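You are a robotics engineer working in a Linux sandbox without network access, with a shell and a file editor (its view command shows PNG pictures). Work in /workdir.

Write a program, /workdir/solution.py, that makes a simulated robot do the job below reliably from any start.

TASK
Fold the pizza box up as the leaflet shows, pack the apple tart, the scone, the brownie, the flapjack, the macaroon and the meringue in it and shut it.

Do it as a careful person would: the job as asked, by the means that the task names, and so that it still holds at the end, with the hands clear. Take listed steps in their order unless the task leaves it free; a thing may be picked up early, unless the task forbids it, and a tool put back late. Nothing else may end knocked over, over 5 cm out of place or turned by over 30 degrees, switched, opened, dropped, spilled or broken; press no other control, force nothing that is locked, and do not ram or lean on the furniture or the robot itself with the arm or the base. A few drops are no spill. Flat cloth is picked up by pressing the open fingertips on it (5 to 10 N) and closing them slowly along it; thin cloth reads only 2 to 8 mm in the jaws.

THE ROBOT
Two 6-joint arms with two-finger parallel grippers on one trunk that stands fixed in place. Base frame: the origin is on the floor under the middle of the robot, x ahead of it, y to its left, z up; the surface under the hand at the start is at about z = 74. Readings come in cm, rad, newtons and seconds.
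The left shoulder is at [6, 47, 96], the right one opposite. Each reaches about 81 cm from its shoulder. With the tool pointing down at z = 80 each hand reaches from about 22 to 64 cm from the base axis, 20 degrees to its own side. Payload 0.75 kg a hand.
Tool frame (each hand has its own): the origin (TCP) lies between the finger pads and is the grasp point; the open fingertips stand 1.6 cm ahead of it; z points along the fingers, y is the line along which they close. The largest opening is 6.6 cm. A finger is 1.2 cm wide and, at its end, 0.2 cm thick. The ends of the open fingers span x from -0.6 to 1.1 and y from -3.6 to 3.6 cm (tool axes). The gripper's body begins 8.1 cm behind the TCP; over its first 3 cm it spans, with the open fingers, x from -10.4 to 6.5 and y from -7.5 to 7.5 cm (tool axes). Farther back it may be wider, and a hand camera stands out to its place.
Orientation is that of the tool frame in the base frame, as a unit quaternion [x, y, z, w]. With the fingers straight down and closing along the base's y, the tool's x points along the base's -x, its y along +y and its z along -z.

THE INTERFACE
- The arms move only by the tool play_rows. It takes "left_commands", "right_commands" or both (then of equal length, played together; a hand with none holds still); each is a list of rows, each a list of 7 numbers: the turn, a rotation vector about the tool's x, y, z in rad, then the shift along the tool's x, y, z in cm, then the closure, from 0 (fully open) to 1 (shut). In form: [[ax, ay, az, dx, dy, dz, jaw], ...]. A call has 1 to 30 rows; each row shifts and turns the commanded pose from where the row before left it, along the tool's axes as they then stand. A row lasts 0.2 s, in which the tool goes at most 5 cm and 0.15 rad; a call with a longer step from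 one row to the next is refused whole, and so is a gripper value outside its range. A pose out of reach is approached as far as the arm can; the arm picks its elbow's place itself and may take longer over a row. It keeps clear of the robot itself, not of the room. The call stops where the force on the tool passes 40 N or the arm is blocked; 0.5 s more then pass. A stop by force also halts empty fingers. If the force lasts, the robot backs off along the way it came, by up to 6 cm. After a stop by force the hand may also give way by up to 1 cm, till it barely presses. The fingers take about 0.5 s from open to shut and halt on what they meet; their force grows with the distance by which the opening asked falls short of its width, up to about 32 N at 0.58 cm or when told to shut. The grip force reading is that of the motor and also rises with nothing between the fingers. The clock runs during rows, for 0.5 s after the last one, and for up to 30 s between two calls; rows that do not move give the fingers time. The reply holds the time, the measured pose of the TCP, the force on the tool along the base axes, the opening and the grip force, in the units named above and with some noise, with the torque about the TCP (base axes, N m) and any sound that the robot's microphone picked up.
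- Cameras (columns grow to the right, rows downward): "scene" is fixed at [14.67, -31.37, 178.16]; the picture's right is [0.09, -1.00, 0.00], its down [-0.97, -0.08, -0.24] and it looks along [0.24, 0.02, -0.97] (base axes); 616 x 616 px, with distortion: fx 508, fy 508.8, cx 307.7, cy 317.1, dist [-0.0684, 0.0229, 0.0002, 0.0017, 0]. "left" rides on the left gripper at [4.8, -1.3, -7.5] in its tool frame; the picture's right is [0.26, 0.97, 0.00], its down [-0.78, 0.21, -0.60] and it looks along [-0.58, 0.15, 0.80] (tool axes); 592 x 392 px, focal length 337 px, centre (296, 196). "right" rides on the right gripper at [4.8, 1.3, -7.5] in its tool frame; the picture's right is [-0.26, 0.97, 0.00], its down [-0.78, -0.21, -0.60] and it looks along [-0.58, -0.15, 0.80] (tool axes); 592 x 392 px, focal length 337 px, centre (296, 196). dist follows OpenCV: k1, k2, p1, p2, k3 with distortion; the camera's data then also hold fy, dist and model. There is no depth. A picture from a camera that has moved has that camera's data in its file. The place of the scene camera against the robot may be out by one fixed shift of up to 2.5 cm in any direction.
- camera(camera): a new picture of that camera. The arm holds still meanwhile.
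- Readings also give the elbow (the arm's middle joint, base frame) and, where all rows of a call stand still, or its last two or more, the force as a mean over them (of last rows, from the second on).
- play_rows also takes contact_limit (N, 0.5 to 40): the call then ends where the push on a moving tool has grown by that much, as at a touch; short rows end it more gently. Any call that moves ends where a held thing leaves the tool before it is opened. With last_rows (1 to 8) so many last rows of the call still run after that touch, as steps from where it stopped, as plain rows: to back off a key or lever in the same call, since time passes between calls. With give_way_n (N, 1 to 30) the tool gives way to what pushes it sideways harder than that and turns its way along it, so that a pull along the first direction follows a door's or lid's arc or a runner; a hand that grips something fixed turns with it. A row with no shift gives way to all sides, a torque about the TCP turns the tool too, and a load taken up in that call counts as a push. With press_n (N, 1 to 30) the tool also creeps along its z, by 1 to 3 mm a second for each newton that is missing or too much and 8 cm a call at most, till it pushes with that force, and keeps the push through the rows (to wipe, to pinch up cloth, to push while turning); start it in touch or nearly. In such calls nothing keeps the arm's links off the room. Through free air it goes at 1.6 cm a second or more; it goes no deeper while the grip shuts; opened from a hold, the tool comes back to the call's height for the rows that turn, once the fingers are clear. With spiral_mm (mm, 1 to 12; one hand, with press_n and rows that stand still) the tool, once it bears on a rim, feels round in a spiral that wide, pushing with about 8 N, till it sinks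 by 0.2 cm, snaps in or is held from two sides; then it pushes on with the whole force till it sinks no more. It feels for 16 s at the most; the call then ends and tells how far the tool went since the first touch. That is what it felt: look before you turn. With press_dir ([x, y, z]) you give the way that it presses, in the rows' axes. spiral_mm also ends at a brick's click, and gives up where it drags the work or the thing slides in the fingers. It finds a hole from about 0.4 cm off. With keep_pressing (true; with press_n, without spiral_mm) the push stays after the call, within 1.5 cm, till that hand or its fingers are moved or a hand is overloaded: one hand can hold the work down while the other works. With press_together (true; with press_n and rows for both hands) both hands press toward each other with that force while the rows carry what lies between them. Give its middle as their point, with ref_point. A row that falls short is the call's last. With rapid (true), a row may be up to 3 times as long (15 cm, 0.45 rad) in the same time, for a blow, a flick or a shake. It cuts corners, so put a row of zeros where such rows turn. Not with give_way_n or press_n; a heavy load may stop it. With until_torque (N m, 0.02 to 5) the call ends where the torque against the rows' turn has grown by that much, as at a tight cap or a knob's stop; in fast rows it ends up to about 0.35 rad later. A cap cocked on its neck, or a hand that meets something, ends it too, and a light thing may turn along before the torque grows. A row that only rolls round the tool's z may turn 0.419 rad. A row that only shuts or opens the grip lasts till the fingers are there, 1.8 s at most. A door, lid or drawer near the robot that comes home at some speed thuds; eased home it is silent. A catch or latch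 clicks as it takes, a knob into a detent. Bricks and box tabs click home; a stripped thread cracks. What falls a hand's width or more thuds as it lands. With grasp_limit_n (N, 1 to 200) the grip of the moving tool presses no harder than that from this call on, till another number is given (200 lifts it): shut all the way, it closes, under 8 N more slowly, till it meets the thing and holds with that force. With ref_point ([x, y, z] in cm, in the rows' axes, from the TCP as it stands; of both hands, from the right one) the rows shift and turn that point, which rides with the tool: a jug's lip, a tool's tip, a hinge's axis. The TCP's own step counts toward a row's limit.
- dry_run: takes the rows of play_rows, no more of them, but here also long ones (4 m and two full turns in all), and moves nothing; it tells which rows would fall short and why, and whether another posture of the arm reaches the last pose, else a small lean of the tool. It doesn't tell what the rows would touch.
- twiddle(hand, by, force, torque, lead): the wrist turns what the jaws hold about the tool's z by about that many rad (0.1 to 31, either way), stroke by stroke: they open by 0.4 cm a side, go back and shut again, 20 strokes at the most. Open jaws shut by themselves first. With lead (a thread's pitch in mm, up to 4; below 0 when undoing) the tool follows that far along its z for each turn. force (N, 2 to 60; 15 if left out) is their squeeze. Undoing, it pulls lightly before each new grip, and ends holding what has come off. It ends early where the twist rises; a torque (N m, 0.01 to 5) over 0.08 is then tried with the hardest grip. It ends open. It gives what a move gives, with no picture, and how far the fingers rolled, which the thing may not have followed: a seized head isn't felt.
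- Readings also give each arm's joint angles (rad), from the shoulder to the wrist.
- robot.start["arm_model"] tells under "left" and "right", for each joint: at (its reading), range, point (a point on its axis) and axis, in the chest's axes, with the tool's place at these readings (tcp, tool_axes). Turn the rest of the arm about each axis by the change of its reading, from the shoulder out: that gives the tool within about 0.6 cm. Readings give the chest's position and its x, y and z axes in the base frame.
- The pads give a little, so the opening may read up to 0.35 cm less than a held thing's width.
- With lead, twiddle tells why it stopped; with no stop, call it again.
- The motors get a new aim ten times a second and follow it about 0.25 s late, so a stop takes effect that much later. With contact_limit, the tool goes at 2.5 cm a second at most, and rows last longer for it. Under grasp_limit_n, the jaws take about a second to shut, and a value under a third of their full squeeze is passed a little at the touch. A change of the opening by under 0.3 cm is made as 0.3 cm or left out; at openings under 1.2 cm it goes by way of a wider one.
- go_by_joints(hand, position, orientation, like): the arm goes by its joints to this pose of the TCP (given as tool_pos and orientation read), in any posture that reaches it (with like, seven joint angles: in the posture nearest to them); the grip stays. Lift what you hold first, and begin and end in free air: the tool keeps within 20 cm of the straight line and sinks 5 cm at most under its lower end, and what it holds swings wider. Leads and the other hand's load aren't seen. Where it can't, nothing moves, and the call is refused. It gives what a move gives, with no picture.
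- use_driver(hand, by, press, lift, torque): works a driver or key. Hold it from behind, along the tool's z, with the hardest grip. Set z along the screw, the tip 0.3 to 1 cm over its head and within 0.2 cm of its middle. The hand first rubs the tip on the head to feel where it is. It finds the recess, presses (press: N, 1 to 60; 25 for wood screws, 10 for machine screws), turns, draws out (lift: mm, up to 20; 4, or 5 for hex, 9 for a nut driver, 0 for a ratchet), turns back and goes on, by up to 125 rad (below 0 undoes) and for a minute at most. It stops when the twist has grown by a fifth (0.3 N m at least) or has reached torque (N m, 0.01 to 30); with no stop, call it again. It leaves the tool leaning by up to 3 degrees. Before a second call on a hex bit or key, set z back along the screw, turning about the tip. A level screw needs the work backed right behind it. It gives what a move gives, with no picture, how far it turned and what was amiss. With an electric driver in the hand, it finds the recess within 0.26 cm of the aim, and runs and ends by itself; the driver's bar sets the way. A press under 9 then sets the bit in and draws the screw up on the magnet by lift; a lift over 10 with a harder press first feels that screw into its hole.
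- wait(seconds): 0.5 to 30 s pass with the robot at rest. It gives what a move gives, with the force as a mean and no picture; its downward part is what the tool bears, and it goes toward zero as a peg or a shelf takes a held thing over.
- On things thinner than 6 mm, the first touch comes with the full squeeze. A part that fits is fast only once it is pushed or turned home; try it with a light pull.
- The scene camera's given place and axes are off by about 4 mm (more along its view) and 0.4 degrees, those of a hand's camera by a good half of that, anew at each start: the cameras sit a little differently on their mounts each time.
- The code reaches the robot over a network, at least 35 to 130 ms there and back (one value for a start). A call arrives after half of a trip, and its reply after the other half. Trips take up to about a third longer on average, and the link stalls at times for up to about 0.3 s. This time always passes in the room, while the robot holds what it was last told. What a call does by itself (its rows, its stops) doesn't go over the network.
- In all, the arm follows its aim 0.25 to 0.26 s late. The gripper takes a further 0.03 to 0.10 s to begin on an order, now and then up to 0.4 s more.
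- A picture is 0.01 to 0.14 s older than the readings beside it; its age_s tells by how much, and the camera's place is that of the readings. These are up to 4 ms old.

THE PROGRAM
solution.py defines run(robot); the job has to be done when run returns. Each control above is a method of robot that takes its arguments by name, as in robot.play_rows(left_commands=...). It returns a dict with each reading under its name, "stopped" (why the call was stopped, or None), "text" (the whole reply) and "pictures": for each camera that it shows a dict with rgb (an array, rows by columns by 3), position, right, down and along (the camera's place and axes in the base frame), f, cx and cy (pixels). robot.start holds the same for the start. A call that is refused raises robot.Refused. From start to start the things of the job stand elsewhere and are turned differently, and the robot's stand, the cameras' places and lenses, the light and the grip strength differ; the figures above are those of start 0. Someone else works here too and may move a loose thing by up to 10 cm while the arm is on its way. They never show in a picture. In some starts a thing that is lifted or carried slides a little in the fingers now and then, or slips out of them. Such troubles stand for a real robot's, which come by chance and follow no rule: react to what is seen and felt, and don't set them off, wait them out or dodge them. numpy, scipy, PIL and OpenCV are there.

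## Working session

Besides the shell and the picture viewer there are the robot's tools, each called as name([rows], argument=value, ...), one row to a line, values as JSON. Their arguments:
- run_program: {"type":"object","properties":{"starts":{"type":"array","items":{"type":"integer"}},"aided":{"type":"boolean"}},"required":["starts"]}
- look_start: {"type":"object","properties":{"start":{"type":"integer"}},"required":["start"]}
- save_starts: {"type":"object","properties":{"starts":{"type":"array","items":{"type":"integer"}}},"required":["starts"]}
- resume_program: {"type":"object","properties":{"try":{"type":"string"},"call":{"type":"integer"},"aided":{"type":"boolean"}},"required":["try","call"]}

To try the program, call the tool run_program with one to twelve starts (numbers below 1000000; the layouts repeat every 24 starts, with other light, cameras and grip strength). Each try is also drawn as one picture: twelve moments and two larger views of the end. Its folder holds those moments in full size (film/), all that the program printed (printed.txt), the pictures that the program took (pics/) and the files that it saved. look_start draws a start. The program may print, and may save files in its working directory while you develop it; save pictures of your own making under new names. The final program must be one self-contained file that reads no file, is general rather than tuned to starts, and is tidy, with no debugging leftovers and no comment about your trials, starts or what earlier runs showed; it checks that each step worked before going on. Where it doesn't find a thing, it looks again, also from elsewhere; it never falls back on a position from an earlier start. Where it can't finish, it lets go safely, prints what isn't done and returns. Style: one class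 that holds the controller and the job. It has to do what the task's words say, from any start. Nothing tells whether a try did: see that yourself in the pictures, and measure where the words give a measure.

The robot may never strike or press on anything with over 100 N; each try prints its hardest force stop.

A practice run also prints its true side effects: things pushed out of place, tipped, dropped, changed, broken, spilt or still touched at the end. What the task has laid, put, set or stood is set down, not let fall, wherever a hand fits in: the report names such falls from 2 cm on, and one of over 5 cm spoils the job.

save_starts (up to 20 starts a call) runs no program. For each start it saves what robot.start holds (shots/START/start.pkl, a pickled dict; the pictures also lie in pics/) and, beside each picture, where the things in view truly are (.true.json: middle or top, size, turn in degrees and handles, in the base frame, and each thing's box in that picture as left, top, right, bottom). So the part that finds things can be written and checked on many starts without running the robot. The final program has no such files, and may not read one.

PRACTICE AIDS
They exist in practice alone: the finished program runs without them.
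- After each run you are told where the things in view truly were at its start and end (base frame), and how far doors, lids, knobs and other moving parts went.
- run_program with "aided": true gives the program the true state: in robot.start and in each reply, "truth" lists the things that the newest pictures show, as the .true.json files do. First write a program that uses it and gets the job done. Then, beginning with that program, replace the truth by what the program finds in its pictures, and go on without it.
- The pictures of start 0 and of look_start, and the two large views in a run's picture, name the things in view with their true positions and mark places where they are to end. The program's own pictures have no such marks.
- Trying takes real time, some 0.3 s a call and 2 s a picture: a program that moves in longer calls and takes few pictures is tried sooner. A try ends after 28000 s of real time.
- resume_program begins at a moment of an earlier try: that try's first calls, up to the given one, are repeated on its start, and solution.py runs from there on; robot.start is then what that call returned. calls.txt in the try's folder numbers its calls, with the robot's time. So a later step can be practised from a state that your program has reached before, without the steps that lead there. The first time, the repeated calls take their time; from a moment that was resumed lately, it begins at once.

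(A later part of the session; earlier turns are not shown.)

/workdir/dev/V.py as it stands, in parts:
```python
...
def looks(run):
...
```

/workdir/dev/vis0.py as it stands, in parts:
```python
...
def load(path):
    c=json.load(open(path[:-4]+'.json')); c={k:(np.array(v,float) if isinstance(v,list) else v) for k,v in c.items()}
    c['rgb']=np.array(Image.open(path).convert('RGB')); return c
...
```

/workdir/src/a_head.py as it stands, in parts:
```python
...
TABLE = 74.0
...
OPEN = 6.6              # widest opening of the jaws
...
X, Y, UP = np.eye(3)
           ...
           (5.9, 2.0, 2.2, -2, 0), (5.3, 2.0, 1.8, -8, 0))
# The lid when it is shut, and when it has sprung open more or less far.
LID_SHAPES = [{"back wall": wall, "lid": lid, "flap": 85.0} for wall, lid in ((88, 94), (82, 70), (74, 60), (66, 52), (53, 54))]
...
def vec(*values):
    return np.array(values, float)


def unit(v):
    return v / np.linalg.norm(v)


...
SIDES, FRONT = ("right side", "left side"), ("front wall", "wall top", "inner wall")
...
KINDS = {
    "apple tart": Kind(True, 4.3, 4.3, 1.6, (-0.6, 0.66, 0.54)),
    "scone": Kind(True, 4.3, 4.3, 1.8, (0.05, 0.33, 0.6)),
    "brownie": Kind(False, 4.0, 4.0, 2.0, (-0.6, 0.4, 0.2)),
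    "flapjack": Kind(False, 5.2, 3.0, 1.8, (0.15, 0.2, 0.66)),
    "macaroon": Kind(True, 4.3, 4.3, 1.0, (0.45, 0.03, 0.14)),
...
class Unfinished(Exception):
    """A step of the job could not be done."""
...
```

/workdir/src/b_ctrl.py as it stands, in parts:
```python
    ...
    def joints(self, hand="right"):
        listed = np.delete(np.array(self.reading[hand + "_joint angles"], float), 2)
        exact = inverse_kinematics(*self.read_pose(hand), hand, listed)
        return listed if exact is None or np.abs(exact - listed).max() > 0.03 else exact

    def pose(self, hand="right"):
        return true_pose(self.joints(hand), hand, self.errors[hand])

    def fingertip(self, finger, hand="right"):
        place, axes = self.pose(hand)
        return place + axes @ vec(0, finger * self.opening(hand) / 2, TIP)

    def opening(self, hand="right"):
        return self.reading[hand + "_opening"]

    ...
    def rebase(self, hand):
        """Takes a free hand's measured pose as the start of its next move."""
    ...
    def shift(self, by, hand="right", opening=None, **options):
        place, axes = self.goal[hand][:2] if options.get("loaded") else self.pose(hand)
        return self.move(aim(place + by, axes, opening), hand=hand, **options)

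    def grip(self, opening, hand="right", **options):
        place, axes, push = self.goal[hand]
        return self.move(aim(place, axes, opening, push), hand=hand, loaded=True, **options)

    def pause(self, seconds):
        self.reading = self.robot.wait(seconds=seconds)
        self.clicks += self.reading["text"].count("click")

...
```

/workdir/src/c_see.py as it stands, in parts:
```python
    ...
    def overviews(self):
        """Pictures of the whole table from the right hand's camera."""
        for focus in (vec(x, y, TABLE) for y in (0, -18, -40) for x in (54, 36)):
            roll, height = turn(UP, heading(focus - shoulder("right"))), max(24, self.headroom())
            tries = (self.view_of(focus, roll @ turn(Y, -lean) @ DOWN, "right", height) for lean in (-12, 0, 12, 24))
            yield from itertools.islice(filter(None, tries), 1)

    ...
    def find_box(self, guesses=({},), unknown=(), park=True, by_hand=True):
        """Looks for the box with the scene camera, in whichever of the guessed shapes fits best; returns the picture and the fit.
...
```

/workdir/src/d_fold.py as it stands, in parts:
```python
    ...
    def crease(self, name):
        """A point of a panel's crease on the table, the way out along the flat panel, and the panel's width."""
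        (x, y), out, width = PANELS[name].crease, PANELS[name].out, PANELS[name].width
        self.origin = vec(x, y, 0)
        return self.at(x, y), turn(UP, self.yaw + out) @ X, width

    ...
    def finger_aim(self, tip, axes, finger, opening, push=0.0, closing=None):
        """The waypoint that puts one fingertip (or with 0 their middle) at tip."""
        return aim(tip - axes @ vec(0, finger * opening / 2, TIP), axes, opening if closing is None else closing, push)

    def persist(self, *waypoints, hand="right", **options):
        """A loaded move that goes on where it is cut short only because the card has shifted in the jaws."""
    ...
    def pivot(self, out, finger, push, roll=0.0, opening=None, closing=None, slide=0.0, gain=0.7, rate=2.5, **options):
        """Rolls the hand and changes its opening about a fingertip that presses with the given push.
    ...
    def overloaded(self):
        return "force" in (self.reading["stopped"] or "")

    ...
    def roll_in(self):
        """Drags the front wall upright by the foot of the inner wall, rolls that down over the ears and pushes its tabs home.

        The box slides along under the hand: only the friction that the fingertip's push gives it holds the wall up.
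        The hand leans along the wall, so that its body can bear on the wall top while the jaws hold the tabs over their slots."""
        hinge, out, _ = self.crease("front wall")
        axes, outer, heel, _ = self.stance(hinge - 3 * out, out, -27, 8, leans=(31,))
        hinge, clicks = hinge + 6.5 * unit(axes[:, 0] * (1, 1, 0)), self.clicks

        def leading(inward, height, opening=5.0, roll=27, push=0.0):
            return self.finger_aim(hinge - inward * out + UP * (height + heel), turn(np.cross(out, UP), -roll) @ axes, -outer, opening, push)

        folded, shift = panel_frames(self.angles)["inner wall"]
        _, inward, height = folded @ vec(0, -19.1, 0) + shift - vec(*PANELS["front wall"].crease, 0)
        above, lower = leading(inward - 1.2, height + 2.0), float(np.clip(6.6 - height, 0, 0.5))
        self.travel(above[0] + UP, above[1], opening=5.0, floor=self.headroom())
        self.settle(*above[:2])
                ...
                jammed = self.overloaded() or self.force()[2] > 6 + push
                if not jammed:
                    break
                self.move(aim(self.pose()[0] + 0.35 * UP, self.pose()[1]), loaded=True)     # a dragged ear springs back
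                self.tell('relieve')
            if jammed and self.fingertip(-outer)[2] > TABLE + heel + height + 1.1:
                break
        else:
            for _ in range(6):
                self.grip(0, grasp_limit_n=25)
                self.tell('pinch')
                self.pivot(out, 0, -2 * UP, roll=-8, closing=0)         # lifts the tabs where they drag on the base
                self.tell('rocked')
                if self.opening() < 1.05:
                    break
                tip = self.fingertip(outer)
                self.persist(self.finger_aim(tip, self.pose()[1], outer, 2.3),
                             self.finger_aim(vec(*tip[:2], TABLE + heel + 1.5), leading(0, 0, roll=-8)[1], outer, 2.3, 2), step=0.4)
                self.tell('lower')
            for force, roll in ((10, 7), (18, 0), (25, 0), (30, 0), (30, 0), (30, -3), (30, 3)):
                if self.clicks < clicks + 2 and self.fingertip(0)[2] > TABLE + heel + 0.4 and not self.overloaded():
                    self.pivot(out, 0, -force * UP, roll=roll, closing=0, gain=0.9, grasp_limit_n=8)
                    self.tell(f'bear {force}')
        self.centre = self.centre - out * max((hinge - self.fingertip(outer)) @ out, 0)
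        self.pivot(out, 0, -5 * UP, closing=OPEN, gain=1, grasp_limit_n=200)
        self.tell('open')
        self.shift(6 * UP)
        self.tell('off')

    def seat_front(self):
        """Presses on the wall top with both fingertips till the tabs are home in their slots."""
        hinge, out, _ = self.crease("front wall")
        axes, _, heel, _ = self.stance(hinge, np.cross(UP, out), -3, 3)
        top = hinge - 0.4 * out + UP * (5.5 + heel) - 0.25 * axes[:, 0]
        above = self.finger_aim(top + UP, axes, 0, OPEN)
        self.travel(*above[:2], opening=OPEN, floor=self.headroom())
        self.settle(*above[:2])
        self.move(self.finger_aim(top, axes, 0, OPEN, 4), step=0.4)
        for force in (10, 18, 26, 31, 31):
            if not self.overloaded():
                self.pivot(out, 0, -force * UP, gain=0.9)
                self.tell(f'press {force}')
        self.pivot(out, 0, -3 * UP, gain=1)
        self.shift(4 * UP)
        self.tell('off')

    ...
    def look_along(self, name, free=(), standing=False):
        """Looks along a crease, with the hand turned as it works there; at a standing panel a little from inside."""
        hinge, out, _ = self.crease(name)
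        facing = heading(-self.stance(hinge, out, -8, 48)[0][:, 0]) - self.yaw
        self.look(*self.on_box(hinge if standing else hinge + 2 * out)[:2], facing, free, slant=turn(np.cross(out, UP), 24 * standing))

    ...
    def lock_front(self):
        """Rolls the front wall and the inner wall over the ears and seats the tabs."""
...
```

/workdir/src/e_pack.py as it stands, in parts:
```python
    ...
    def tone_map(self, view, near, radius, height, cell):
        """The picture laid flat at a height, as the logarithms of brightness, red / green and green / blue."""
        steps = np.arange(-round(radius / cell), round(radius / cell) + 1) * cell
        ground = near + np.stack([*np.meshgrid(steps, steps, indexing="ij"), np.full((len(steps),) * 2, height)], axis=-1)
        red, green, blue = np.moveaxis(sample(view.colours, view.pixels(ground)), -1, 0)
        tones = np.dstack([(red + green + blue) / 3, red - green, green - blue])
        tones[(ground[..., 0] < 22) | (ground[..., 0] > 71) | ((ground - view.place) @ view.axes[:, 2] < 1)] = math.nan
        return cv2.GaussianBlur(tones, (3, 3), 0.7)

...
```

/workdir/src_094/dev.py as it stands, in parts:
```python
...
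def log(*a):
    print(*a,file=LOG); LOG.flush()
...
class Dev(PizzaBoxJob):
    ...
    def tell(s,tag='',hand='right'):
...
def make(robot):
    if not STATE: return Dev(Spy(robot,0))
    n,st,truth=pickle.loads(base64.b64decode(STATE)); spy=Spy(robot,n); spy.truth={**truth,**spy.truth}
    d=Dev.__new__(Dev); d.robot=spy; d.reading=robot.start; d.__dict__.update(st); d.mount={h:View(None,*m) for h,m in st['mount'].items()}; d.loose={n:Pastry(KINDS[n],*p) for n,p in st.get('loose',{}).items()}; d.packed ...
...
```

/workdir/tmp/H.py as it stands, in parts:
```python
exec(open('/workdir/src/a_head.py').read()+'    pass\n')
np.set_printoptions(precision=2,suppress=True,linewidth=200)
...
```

```bash
cd /workdir; python3 - <<'E'
import glob,re,collections
D=collections.defaultdict(list)
for f in sorted(glob.glob('runs/09[345]*/log.txt')):
    L=open(f).read().split('\n'); n=None
    for i,l in enumerate(L):
        if l.startswith('-- pick'): n=l.split()[2]
        elif l.startswith('-- '): n=None
        if n and ' gripped:' in l:
            a=re.search(r'op ([\d.]+)/(\d+)',l).groups(); b=[m for m in L[i+1:i+4] if ' over:' in m]
            b=re.search(r'op ([\d.]+)/(\d+)',b[0]).groups() if b else ('','')
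            D[n].append(f'{a[0]}/{a[1]}>{b[0]}/{b[1]}')
for n,v in D.items(): print(n,' '.join(v[-30:]))
E
grep -l -i -E 'dent|spoil|squash' runs/*/printed.txt runs/*/calls.txt 2>/dev/null | head; python3 -c "
import json,glob
f=glob.glob('/workdir/shots/0/pics/*scene.true.json')[0]
d=json.load(open(f)); d=d if isinstance(d,list) else d.get('things',d)
for t in d:
    if not t['name'].startswith('pizza'): print({k:v for k,v in t.items() if k!='box'})
"; tail -5 runs/095_start76/calls.txt | cut -c1-300
```

```text
scone 0.01/0>/ 3.85/7>3.71/2 3.62/2>3.74/2 3.93/2>3.51/4 3.86/4>3.76/2 3.89/8>3.54/4 3.85/8>3.42/5 3.58/5>3.30/5 3.87/6>3.81/2 3.78/8>3.41/4 3.71/3>3.67/3 3.55/9>3.49/4 3.69/9>3.50/4 3.58/6>3.56/3 3.80/8>3.57/4 3.84/8>3.50/4 3.60/8>3.47/5 3.72/6>3.66/3 3.57/10>3.46/4 3.82/9>3.55/3 5.67/2>/ 3.60/12>3.57/4 3.87/5>3.78/2 3.89/2>3.49/4 3.72/7>3.66/3 4.00/2>3.74/2 3.62/10>3.46/4 3.77/10>3.55/4 4.03/1>3.69/2 3.97/2>3.58/4
flapjack 2.90/3>2.90/4 2.92/4>2.92/4 2.88/6>2.88/5 2.91/4>2.91/4 2.94/2>2.94/2 5.02/5>5.02/5 2.89/4>2.89/4 4.19/3>/ 2.88/4>2.88/4 2.88/4>2.88/4 2.88/7>2.91/3 2.90/4>2.90/4 2.90/3>2.90/3 2.90/3>2.90/3 2.89/4>2.89/4 2.91/3>2.91/3 2.87/4>2.87/4 2.90/4>2.90/4 0.00/12>/ 2.90/4>2.90/4 5.06/3>5.06/3 5.01/3>5.01/4 2.90/4>2.88/4 3.00/2>2.91/3 2.86/4>2.88/4 2.88/4>2.88/4 5.05/4>5.05/3 2.93/3>2.93/3 0.00/18>/ 2.94/3>2.94/3
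apple 4.22/1>4.06/2 3.90/1>3.81/2 4.01/2>3.99/3 3.86/9>3.68/4 3.92/6>3.71/4 4.16/8>3.94/3 3.94/4>3.87/3 4.29/2>3.90/3 4.22/3>3.78/4 3.90/9>3.78/3 4.16/2>3.82/3 4.06/9>3.69/4 0.00/7>/ 4.09/1>3.98/1 4.23/7>3.86/3 4.03/8>3.87/3 4.25/2>3.88/3 3.77/8>3.64/4 4.05/2>4.05/2 3.71/1>3.73/4 4.09/10>3.64/5 4.22/7>3.94/3 4.01/10>3.70/4 3.93/7>3.87/3 3.93/0>3.81/2 3.93/8>3.76/4 3.89/1>3.89/2 4.17/5>4.10/2 4.10/2>3.80/2 4.00/2>3.97/2
brownie 3.53/6>3.44/3 3.53/6>3.53/3 3.53/0>3.56/3 3.36/0>3.28/4 3.62/8>3.38/4 3.39/0>3.42/3 3.54/3>3.50/2 3.43/6>3.40/3 3.75/2>3.51/3 3.66/2>3.63/1 3.57/6>3.46/3 3.65/6>3.38/4 3.54/0>3.34/5 3.57/7>3.43/4 3.57/5>3.50/3 3.71/1>3.38/4 3.60/8>3.38/4 3.42/6>3.36/4 0.00/0>/ 3.42/0>3.48/3 3.54/5>3.51/3 3.58/8>3.38/4 3.76/2>3.44/4 3.55/5>3.46/4 3.52/7>3.38/5 3.58/4>3.52/3 3.72/2>3.38/5 3.50/6>3.46/3 3.62/8>3.55/2 3.58/4>3.52/3
meringue 4.06/3>4.06/3 4.03/4>4.03/4 4.00/2>4.00/2 4.10/3>4.10/3 4.02/3>4.02/3 4.02/4>4.02/4 4.00/3>4.00/2 4.06/7>4.09/3 4.12/3>4.12/3 4.03/3>4.03/3 4.06/4>4.06/3 4.15/2>4.05/4 4.14/2>4.08/4 4.03/4>4.03/4 4.02/3>4.02/3 4.10/1>4.05/4 4.03/4>4.03/4 4.03/4>4.03/4 4.08/3>4.08/3 4.01/10>4.07/4 4.05/3>4.05/4 4.11/3>4.11/3 4.09/3>4.09/4 4.09/3>4.09/3 4.06/4>4.06/4 4.01/4>4.01/4 4.00/3>4.00/3 4.07/2>4.07/3 4.03/5>4.03/5 4.06/4>4.06/4
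macaroon 3.68/10>3.74/4 4.00/4>4.00/5 3.98/5>3.98/5 3.98/5>4.01/4 3.72/4>1.08/0 3.63/3>1.14/0 3.87/2>1.32/0 4.02/3>4.02/4 3.99/4>3.99/4 4.03/4>4.03/4 3.95/4>3.95/4 3.92/10>4.02/4 4.03/3>4.03/4 3.99/5>3.99/5 4.09/2>4.09/2 3.97/4>3.95/4 4.00/3>3.98/3 3.99/3>3.99/3 3.99/4>3.99/4 4.02/3>4.02/3 4.05/4>4.05/3 4.00/3>4.00/4 3.94/3>3.98/4 3.98/4>3.98/4 4.00/4>3.98/4 4.00/4>4.00/4 3.99/3>3.99/3 4.03/4>4.03/4 4.03/3>4.03/4 3.97/4>3.97/4
{'name': 'apple tart', 'centre': [32.2, 6.3, 74.9], 'size': [4.6, 4.6, 1.8], 'yaw': -103.0, 'tilt': 0, 'foot_top_z': [74.0, 75.8]}
{'name': 'scone', 'centre': [34.4, -3.4, 75.2], 'size': [4.3, 4.3, 2.5], 'yaw': -33.0, 'tilt': 0, 'foot_top_z': [74.0, 76.5]}
{'name': 'brownie', 'centre': [43.6, 3.1, 75.0], 'size': [4.0, 4.0, 2.1], 'yaw': -72.0, 'tilt': 0, 'foot_top_z': [74.0, 76.1]}
{'name': 'flapjack', 'centre': [35.6, -11.9, 74.9], 'size': [5.2, 3.0, 1.9], 'yaw': 0.0, 'tilt': 0, 'foot_top_z': [74.0, 75.9]}
{'name': 'macaroon', 'centre': [44.0, -8.9, 75.2], 'size': [4.2, 4.2, 2.5], 'yaw': -82.0, 'tilt': 0, 'foot_top_z': [74.0, 76.5]}
{'name': 'meringue', 'centre': [54.5, -7.8, 75.2], 'size': [4.2, 4.2, 2.5], 'yaw': -95.0, 'tilt': 0, 'foot_top_z': [74.0, 76.5]}
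1156 1926.6 s play_rows
1157 1927.5 s play_rows
1158 1928.3 s play_rows
1159 1933.8 s play_rows
1160 1933.9 s camera
```

```bash
cd /workdir; rm -rf src_095; cp -r src src_095; python3 - <<'E'
exec(open('/workdir/dev/V.py').read())
for s in ('76','84'):
    R=looks('095_start'+s)
    for n in KINDS:
        z=[(tuple(r['things'][n]['size']),tuple(k for k in r['things'][n] if k not in('name','centre','size','yaw','tilt','foot_top_z','box'))) for r in R if 'things' in r and n in r['things']]
        print(s,n,set(z))
E
python3 - <<'E'
import re
p='/workdir/src/d_fold.py'; s=open(p).read()
a=s.index("        else:\n            for _ in range(6):\n                self.grip(0, grasp_limit_n=25)")
b=s.index("        self.centre = self.centre - out * max((hinge - self.fingertip(outer))")
s=s[:a]+"        else:\n            self.push_tabs_home(out, outer, TABLE + heel, leading(0, 0, roll=-8)[1])\n"+s[b:]
s=s.replace("        hinge, clicks = hinge + 6.5 * unit(axes[:, 0] * (1, 1, 0)), self.clicks\n","        hinge = hinge + 6.5 * unit(axes[:, 0] * (1, 1, 0))\n")
s=s.replace('''    def seat_front(self):''','''    def push_tabs_home(self, out, outer, floor, axes):
        """With the hand astride the rolled wall: squeezes the tabs over their slots and bears down till they click."""
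        clicks = self.clicks
        for _ in range(6):
            self.grip(0, grasp_limit_n=25)
            self.tell('pinch')
            self.pivot(out, 0, -2 * UP, roll=-8, closing=0)         # lifts the tabs where they drag on the base
            self.tell('rocked')
            if self.opening() < 1.05:
                break
            tip = self.fingertip(outer)
            self.persist(self.finger_aim(tip, self.pose()[1], outer, 2.3),
                         self.finger_aim(vec(*tip[:2], floor + 1.5), axes, outer, 2.3, 2), step=0.4)
            self.tell('lower')
        for force, roll in ((10, 7), (18, 0), (25, 0), (30, 0), (30, 0), (30, -3), (30, 3)):
            if self.clicks < clicks + 2 and self.fingertip(0)[2] > floor + 0.4 and not self.overloaded():
                self.pivot(out, 0, -force * UP, roll=roll, closing=0, gain=0.9, grasp_limit_n=8)
                self.tell(f'bear {force}')

    def seat_front(self):''')
open(p,'w').write(s)
p='/workdir/src/c_see.py'; s=open(p).read()
s=s.replace("for focus in (vec(x, y, TABLE) for y in (0, -18, -40) for x in (54, 36)):","for focus in (vec(x, y, TABLE) for y in (0, -18, -40, 8, -9, -29) for x in (38, 54, 27)):")
open(p,'w').write(s)
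p='/workdir/src/e_pack.py'; s=open(p).read()
s=s.replace("(ground[..., 0] < 22)","(ground[..., 0] < 20)")
open(p,'w').write(s)
E
sed -n 590,604p runs/095_start90/calls.txt
cat > tmp/x90.py <<'E'
POSE=(39.1,-50.8,184.0)
def run(robot):
    d=make(robot); d.robot.n=593
    d.centre,d.yaw=vec(39.8,-55.0,TABLE),184.9
    d.angles.update(dict.fromkeys(FRONT,90.0)); d.closure['right']=1.0; d.command.pop('right'); d.was['right']=d.joints(); d.rebase('right')
    hinge,out,_=d.crease('front wall'); d.tell('start')
    for force, roll in ((10, 7), (18, 0), (25, 0), (30, 0), (30, 0), (30, -3), (30, 3),(30,3),(30,-3),(36,0),(36,0),(42,0),(46,0)):
        if d.clicks<2 and not d.overloaded():
            d.pivot(out, 0, -force * UP, roll=roll, closing=0, gain=0.9, grasp_limit_n=8); d.tell(f'bear {force}')
    d.pause(1); d.tell('end')
E
python3 build.py tmp/x90.py 095_start90 crease_front
```

```text
76 apple tart {((4.6, 4.6, 1.8), ())}
76 scone {((4.3, 4.3, 2.5), ())}
76 brownie {((4.0, 4.0, 2.1), ())}
76 flapjack {((5.2, 3.0, 1.9), ())}
76 macaroon {((4.2, 4.2, 2.5), ())}
76 meringue {((4.2, 4.2, 2.5), ())}
84 apple tart {((4.6, 4.6, 1.8), ())}
84 scone {((4.3, 4.3, 2.5), ())}
84 brownie {((4.0, 4.0, 2.1), ())}
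84 flapjack {((5.2, 3.0, 1.9), ())}
84 macaroon {((4.2, 4.2, 2.5), ())}
84 meringue {((4.2, 4.2, 2.5), ())}
590 870.4 s play_rows
591 871.6 s play_rows
592 872.8 s play_rows
593 874.5 s play_rows
594 876.6 s play_rows
595 878.0 s play_rows
596 879.8 s play_rows
597 881.4 s play_rows
598 882.8 s play_rows
599 884.5 s play_rows
600 886.1 s play_rows
601 887.6 s play_rows
602 888.6 s play_rows
603 891.8 s play_rows
604 891.8 s camera
resume call 540
```

resume_program(try="095_start90", call=593, aided=true)

```text
start 90: the program ran to its end; ended at 887 s after 9 calls; force stops 1, the hardest at 40 N; side effects: bake box front is still touched; bake box inner is still touched; bake box roll is still touched; picture: runs/096_start90/film.png
truly, at the start (base frame, cm): pizza box middle [47.1, -32.3, 74.1], turned 158.0 degrees; apple tart middle [35.6, 1.9, 74.9], turned -90.0 degrees; pizza box inside top [47.0, -32.4, 74.3], turned 158.0 degrees; scone middle [36.4, -8.1, 75.2], turned -35.0 degrees; brownie middle [44.5, 1.8, 75.0], turned -88.0 degrees; flapjack middle [44.1, -4.6, 74.9], turned 10.0 degrees; macaroon middle [51.9, -1.0, 75.2], turned -98.0 degrees; meringue middle [51.3, -8.8, 75.2], turned -90.0 degrees; pizza box right side middle [35.8, -27.8, 74.1], turned to 0.0 degrees (shut 90.0, open 0.0); pizza box front wall middle [51.8, -20.5, 74.1], turned to -0.0 degrees (shut 90.0, open 0.0); pizza box right front ear middle [40.5, -15.9, 74.1], turned to -0.0 degrees (shut 90.0, open 0.0); pizza box wall top middle [52.8, -17.8, 74.1], turned to -0.0 degrees (shut 90.0, open 0.0); pizza box back wall middle [42.4, -44.0, 74.1], turned to -0.0 degrees (shut 90.0, open 0.0); pizza box left side middle [58.4, -36.7, 74.1],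 turned to 0.0 degrees (shut 90.0, open 0.0); pizza box right back ear middle [31.2, -39.5, 74.1], turned to 0.0 degrees (shut 90.0, open 0.0); pizza box inner wall middle [53.8, -15.2, 74.1], turned to 0.0 degrees (shut 90.0, open 0.0)
truly, at the end (base frame, cm): pizza box middle [39.5, -55.8, 74.1], turned -176.0 degrees; apple tart middle [35.6, 1.9, 74.9], turned -90.0 degrees; pizza box inside top [39.5, -55.9, 74.3], turned -176.0 degrees; scone middle [36.4, -8.1, 75.2], turned -35.0 degrees; brownie middle [44.5, 1.8, 75.0], turned -88.0 degrees; flapjack middle [44.1, -4.6, 74.9], turned 10.0 degrees; macaroon middle [51.9, -1.0, 75.2], turned -98.0 degrees; meringue middle [51.3, -8.8, 75.2], turned -90.0 degrees; pizza box right front ear middle [32.2, -46.4, 76.6], turned to 90.0 degrees (shut 90.0, open 0.0); pizza box inner wall middle [38.9, -46.3, 76.8], turned to 100.5 degrees (shut 90.0, open 0.0); pizza box front wall middle [38.8, -45.6, 76.7], turned to 90.5 degrees (shut 90.0, open 0.0); pizza box wall top middle [38.8, -46.0, 79.2], turned to 79.9 degrees (shut 90.0, open 0.0); pizza box right side middle [30.0, -56.4, 76.7], turned to 91.5 degrees (shut 90.0, open 0.0); pizza box left side middle [49.1, -55.1, 76.7], turned to 91.5 degrees (shut 90.0, open 0.0); pizza box right back ear middle [29.0, -68.5, 76.7], turned to -41.7 degrees (shut 90.0, open 0.0); pizza box back wall middle [40.4, -68.4, 74.1], turned to 0.0 degrees (shut 90.0, open 0.0)
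truly, parts that move: pizza box right side turns from 90 (shut) to 0 (open) degrees: 0 at the start, 0 to 160.8 on the way, 91.5 at the end; pizza box front wall turns from 90 (shut) to 0 (open) degrees: -0 at the start, -0.3 to 92.4 on the way, 90.5 at the end; pizza box right front ear turns from 90 (shut) to 0 (open) degrees: -0 at the start, -78 to 154.1 on the way, 90 at the end; pizza box wall top turns from 90 (shut) to 0 (open) degrees: -0 at the start, -0 to 88.6 on the way, 79.9 at the end; pizza box back wall turns from 90 (shut) to 0 (open) degrees: -0 at the start, -0.1 to 0.1 on the way, 0 at the end; pizza box left side turns from 90 (shut) to 0 (open) degrees: 0 at the start, 0 to 161 on the way, 91.5 at the end; pizza box right back ear turns from 90 (shut) to 0 (open) degrees: 0 at the start, -77.9 to 0 on the way, -41.7 at the end; pizza box inner wall turns from 90 (shut) to 0 (open) degrees: 0 at the start, 0 to 116.3 on the way, 100.5 at the end
```

```bash
cd /workdir; cat $(ls -d runs/* | tail -1)/log.txt | cut -c1-200
```

```text
593 start: op 0.81/23 F[2 0 0] M[0.1 0.1 -0. ] [6.3 0.7 2.7][6.3 -0.1 2.7] box 39.8,-54.9,184.8 z74.3 t0 Rs=92 Fw=90 Rfe=90 Wt=63 Ls=92 Rbe=-42 Iw=116 Lfe=90
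594 bear 10: op 0.95/10 F[-2 0 2] M[-0.1 -0.2 0. ] [6.3 0.7 2.6][6.3 -0.2 2.7] box 39.8,-55.0,185.1 z74.2 t1 Rs=92 Fw=90 Rfe=90 Wt=67 Ls=92 Rbe=-42 Iw=113 Lfe=90
595 bear 18: op 0.97/9 F[3 0 8] M[-0.1 0.1 -0.1] [6.3 0.7 2.4][6.3 -0.3 2.5] box 39.7,-55.0,185.1 Rs=92 Fw=90 Rfe=90 Wt=68 Ls=92 Rbe=-42 Iw=112 Lfe=90
596 bear 25: op 0.99/8 F[2 1 13] M[-0.2 0.2 -0. ] [6.4 0.7 2.2][6.4 -0.3 2.3] box 39.7,-55.0,185.1 Rs=92 Fw=90 Rfe=90 Wt=69 Ls=92 Rbe=-42 Iw=111 Lfe=90
597 bear 30: op 0.99/9 F[1 0 13] M[-0.1 0.2 -0. ] [6.5 0.7 1.7][6.4 -0.3 1.8] box 39.7,-55.0,185.1 Rs=92 Fw=90 Rfe=90 Wt=69 Ls=92 Rbe=-42 Iw=111 Lfe=90
598 bear 30: op 0.99/8 F[2 1 13] M[-0.1 0.2 -0. ] [6.5 0.7 1.2][6.5 -0.3 1.3] box 39.7,-55.0,185.1 Rs=92 Fw=90 Rfe=90 Wt=70 Ls=92 Rbe=-42 Iw=110 Lfe=90
599 bear 30: op 0.95/6 F[-5 -1 25] M[0.2 -2.1 -0.4] [6.5 0.7 1.1][6.4 -0.2 1.2] box 39.7,-55.0,185.2 Rs=92 Fw=90 Rfe=90 Wt=70 Ls=92 Rbe=-42 Iw=110 Lfe=90
600 bear 30: op 0.99/8 F[2 -1 24] M[0. -1.5 -0.3] [6.5 0.7 1. ][6.4 -0.3 1.2] box 39.7,-55.0,185.2 Rs=92 Fw=90 Rfe=90 Wt=70 Ls=92 Rbe=-42 Iw=110 Lfe=90
  [601] !! heard: click, click
601 bear 30: op 1.14/10 F[-3 2 24] M[-0.2 -2.6 -0.2] [6.4 0.7 0.9][6.4 -0.4 1.1] box 39.7,-55.0,185.4 Rs=92 Fw=90 Rfe=90 Wt=80 Ls=92 Rbe=-42 Iw=101 Lfe=90
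602 end: op 1.14/10 F[-2 1 26] M[-0.2 -2.6 -0.2] [6.4 0.7 0.9][6.4 -0.4 1.1] box 39.7,-55.0,185.4 Rs=92 Fw=90 Rfe=90 Wt=80 Ls=92 Rbe=-42 Iw=100 Lfe=90
```

```bash
cd /workdir; python3 - <<'E'
p='/workdir/src/d_fold.py'; s=open(p).read()
s=s.replace("for force, roll in ((10, 7), (18, 0), (25, 0), (30, 0), (30, 0), (30, -3), (30, 3)):","for force, roll in BEARING:")
open(p,'w').write(s)
p='/workdir/src/a_head.py'; s=open(p).read()
s=s.replace("# The lid when it is shut","""# The pushes and rolls with which the hand then rocks the tabs into their slots.
BEARING = ((10, 7), (18, 0), (25, 0), (30, 0), (30, 0), (30, -3), (30, 3), (30, 3), (30, 3), (30, -6), (30, -4), (32, 7),
           (32, 4), (32, -7))
# The lid when it is shut""")
open(p,'w').write(s)
E
cat > tmp/x90.py <<'E'
def begin(robot):
    d=make(robot); d.robot.n=593
    d.centre,d.yaw=vec(39.8,-55.0,TABLE),184.9
    d.angles.update(dict.fromkeys(FRONT,90.0)); d.closure['right']=1.0; d.command.pop('right'); d.was['right']=d.joints(); d.rebase('right')
    hinge,out,_=d.crease('front wall'); d.tell('start')
    d.pivot(out,0,0*UP,closing=OPEN,gain=1,grasp_limit_n=200); d.tell('open'); d.shift(7*UP); d.tell('off')
    d.angles.update(dict(zip(FRONT,(52.,50.,44.)))); d.find_box(); d.look_along("front wall", {"front wall": (39, 63)})
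    return d
def run(robot):
    d=begin(robot)
    n=[0]; f=d.roll_in
    def g():
        n[0]+=1
        if n[0]>3: raise Unfinished('enough')
        f()
    d.roll_in=g
    try: d.lock_front()
    except Unfinished as e: log(e)
E
python3 build.py tmp/x90.py 095_start90 crease_front
```

```text
resume call 540
```

resume_program(try="095_start90", call=593, aided=true)

```text
start 90: the program crashed; ended at 1115 s after 178 calls; force stops 1, the hardest at 41 N; side effects: none; picture: runs/097_start90/film.png
truly, at the start (base frame, cm): pizza box middle [47.1, -32.3, 74.1], turned 158.0 degrees; apple tart middle [35.6, 1.9, 74.9], turned -90.0 degrees; pizza box inside top [47.0, -32.4, 74.3], turned 158.0 degrees; scone middle [36.4, -8.1, 75.2], turned -35.0 degrees; brownie middle [44.5, 1.8, 75.0], turned -88.0 degrees; flapjack middle [44.1, -4.6, 74.9], turned 10.0 degrees; macaroon middle [51.9, -1.0, 75.2], turned -98.0 degrees; meringue middle [51.3, -8.8, 75.2], turned -90.0 degrees; pizza box right side middle [35.8, -27.8, 74.1], turned to 0.0 degrees (shut 90.0, open 0.0); pizza box front wall middle [51.8, -20.5, 74.1], turned to -0.0 degrees (shut 90.0, open 0.0); pizza box right front ear middle [40.5, -15.9, 74.1], turned to -0.0 degrees (shut 90.0, open 0.0); pizza box wall top middle [52.8, -17.8, 74.1], turned to -0.0 degrees (shut 90.0, open 0.0); pizza box back wall middle [42.4, -44.0, 74.1], turned to -0.0 degrees (shut 90.0, open 0.0); pizza box left side middle [58.4, -36.7, 74.1], turned to 0.0 degrees (shut 90.0, open 0.0); pizza box right back ear middle [31.2, -39.5, 74.1], turned to 0.0 degrees (shut 90.0, open 0.0); pizza box inner wall middle [53.8, -15.2, 74.1], turned to 0.0 degrees (shut 90.0, open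 0.0)
truly, at the end (base frame, cm): pizza box middle [43.7, -53.9, 74.2], turned -177.0 degrees; apple tart middle [35.6, 1.9, 74.9], turned -90.0 degrees; pizza box inside top [43.7, -54.1, 74.3], turned -177.0 degrees; scone middle [36.4, -8.1, 75.2], turned -35.0 degrees; brownie middle [44.5, 1.8, 75.0], turned -88.0 degrees; flapjack middle [44.1, -4.6, 74.9], turned 10.0 degrees; macaroon middle [51.9, -1.0, 75.2], turned -98.0 degrees; meringue middle [51.3, -8.8, 75.2], turned -90.0 degrees; pizza box right back ear middle [32.9, -66.5, 76.7], turned to -41.6 degrees (shut 90.0, open 0.0); pizza box right lid wing middle [34.0, -79.7, 74.2], turned to 0.1 degrees (shut 90.0, open 0.0); pizza box right side middle [34.1, -54.5, 76.7], turned to 91.3 degrees (shut 90.0, open 0.0); pizza box lid middle [45.2, -78.7, 74.1], turned to 0.0 degrees (shut 90.0, open 0.0); pizza box back wall middle [44.4, -66.6, 74.2], turned to -0.0 degrees (shut 90.0, open 0.0); pizza box lid flap middle [45.9, -90.4, 74.2], turned to 0.0 degrees (shut 90.0, open 0.0); pizza box left back ear middle [55.5, -65.4, 76.7], turned to -33.8 degrees (shut 90.0, open 0.0); pizza box left lid wing middle [56.3, -78.4, 74.2], turned to 0.1 degrees (shut 90.0, open 0.0)
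truly, parts that move: pizza box right side turns from 90 (shut) to 0 (open) degrees: 0 at the start, 0 to 92.1 on the way, 91.3 at the end; pizza box front wall turns from 90 (shut) to 0 (open) degrees: -0 at the start, -0 to 91.3 on the way, 89.4 at the end; pizza box right front ear turns from 90 (shut) to 0 (open) degrees: -0 at the start, -0 to 113.2 on the way, 89.6 at the end; pizza box wall top turns from 90 (shut) to 0 (open) degrees: -0 at the start, -0 to 91.1 on the way, 90.3 at the end; pizza box back wall turns from 90 (shut) to 0 (open) degrees: -0 at the start, -0.1 to 1.2 on the way, -0 at the end; pizza box left side turns from 90 (shut) to 0 (open) degrees: 0 at the start, 0 to 92.2 on the way, 91.5 at the end; pizza box right back ear turns from 90 (shut) to 0 (open) degrees: 0 at the start, -41.7 to 0 on the way, -41.6 at the end; pizza box inner wall turns from 90 (shut) to 0 (open) degrees: 0 at the start, 0 to 119.2 on the way, 88.9 at the end
Traceback (most recent call last):
  File "solution.py", line 1816, in run
    try: d.lock_front()
         ~~~~~~~~~~~~^^
  File "solution.py", line 1783, in g
    r=f(s,*a,**k); s.mark(name+''.join('_'+x for x in a[:1])); return r
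                   ~~~~~~^^^^^^^^^^^^^^^^^^^^^^^^^^^^^^^^^^^^
  File "solution.py", line 1773, in mark
    pickle.dump((s.robot.n,st,s.robot.truth),open(f'mark_{name}.pkl','wb')); log(f'== mark {name} at call {s.robot.n}, t={s.reading["time"]}')
    ~~~~~~~~~~~^^^^^^^^^^^^^^^^^^^^^^^^^^^^^^^^^^^^^^^^^^^^^^^^^^^^^^^^^^^^
AttributeError: Can't get local object 'run.<locals>.g'
```

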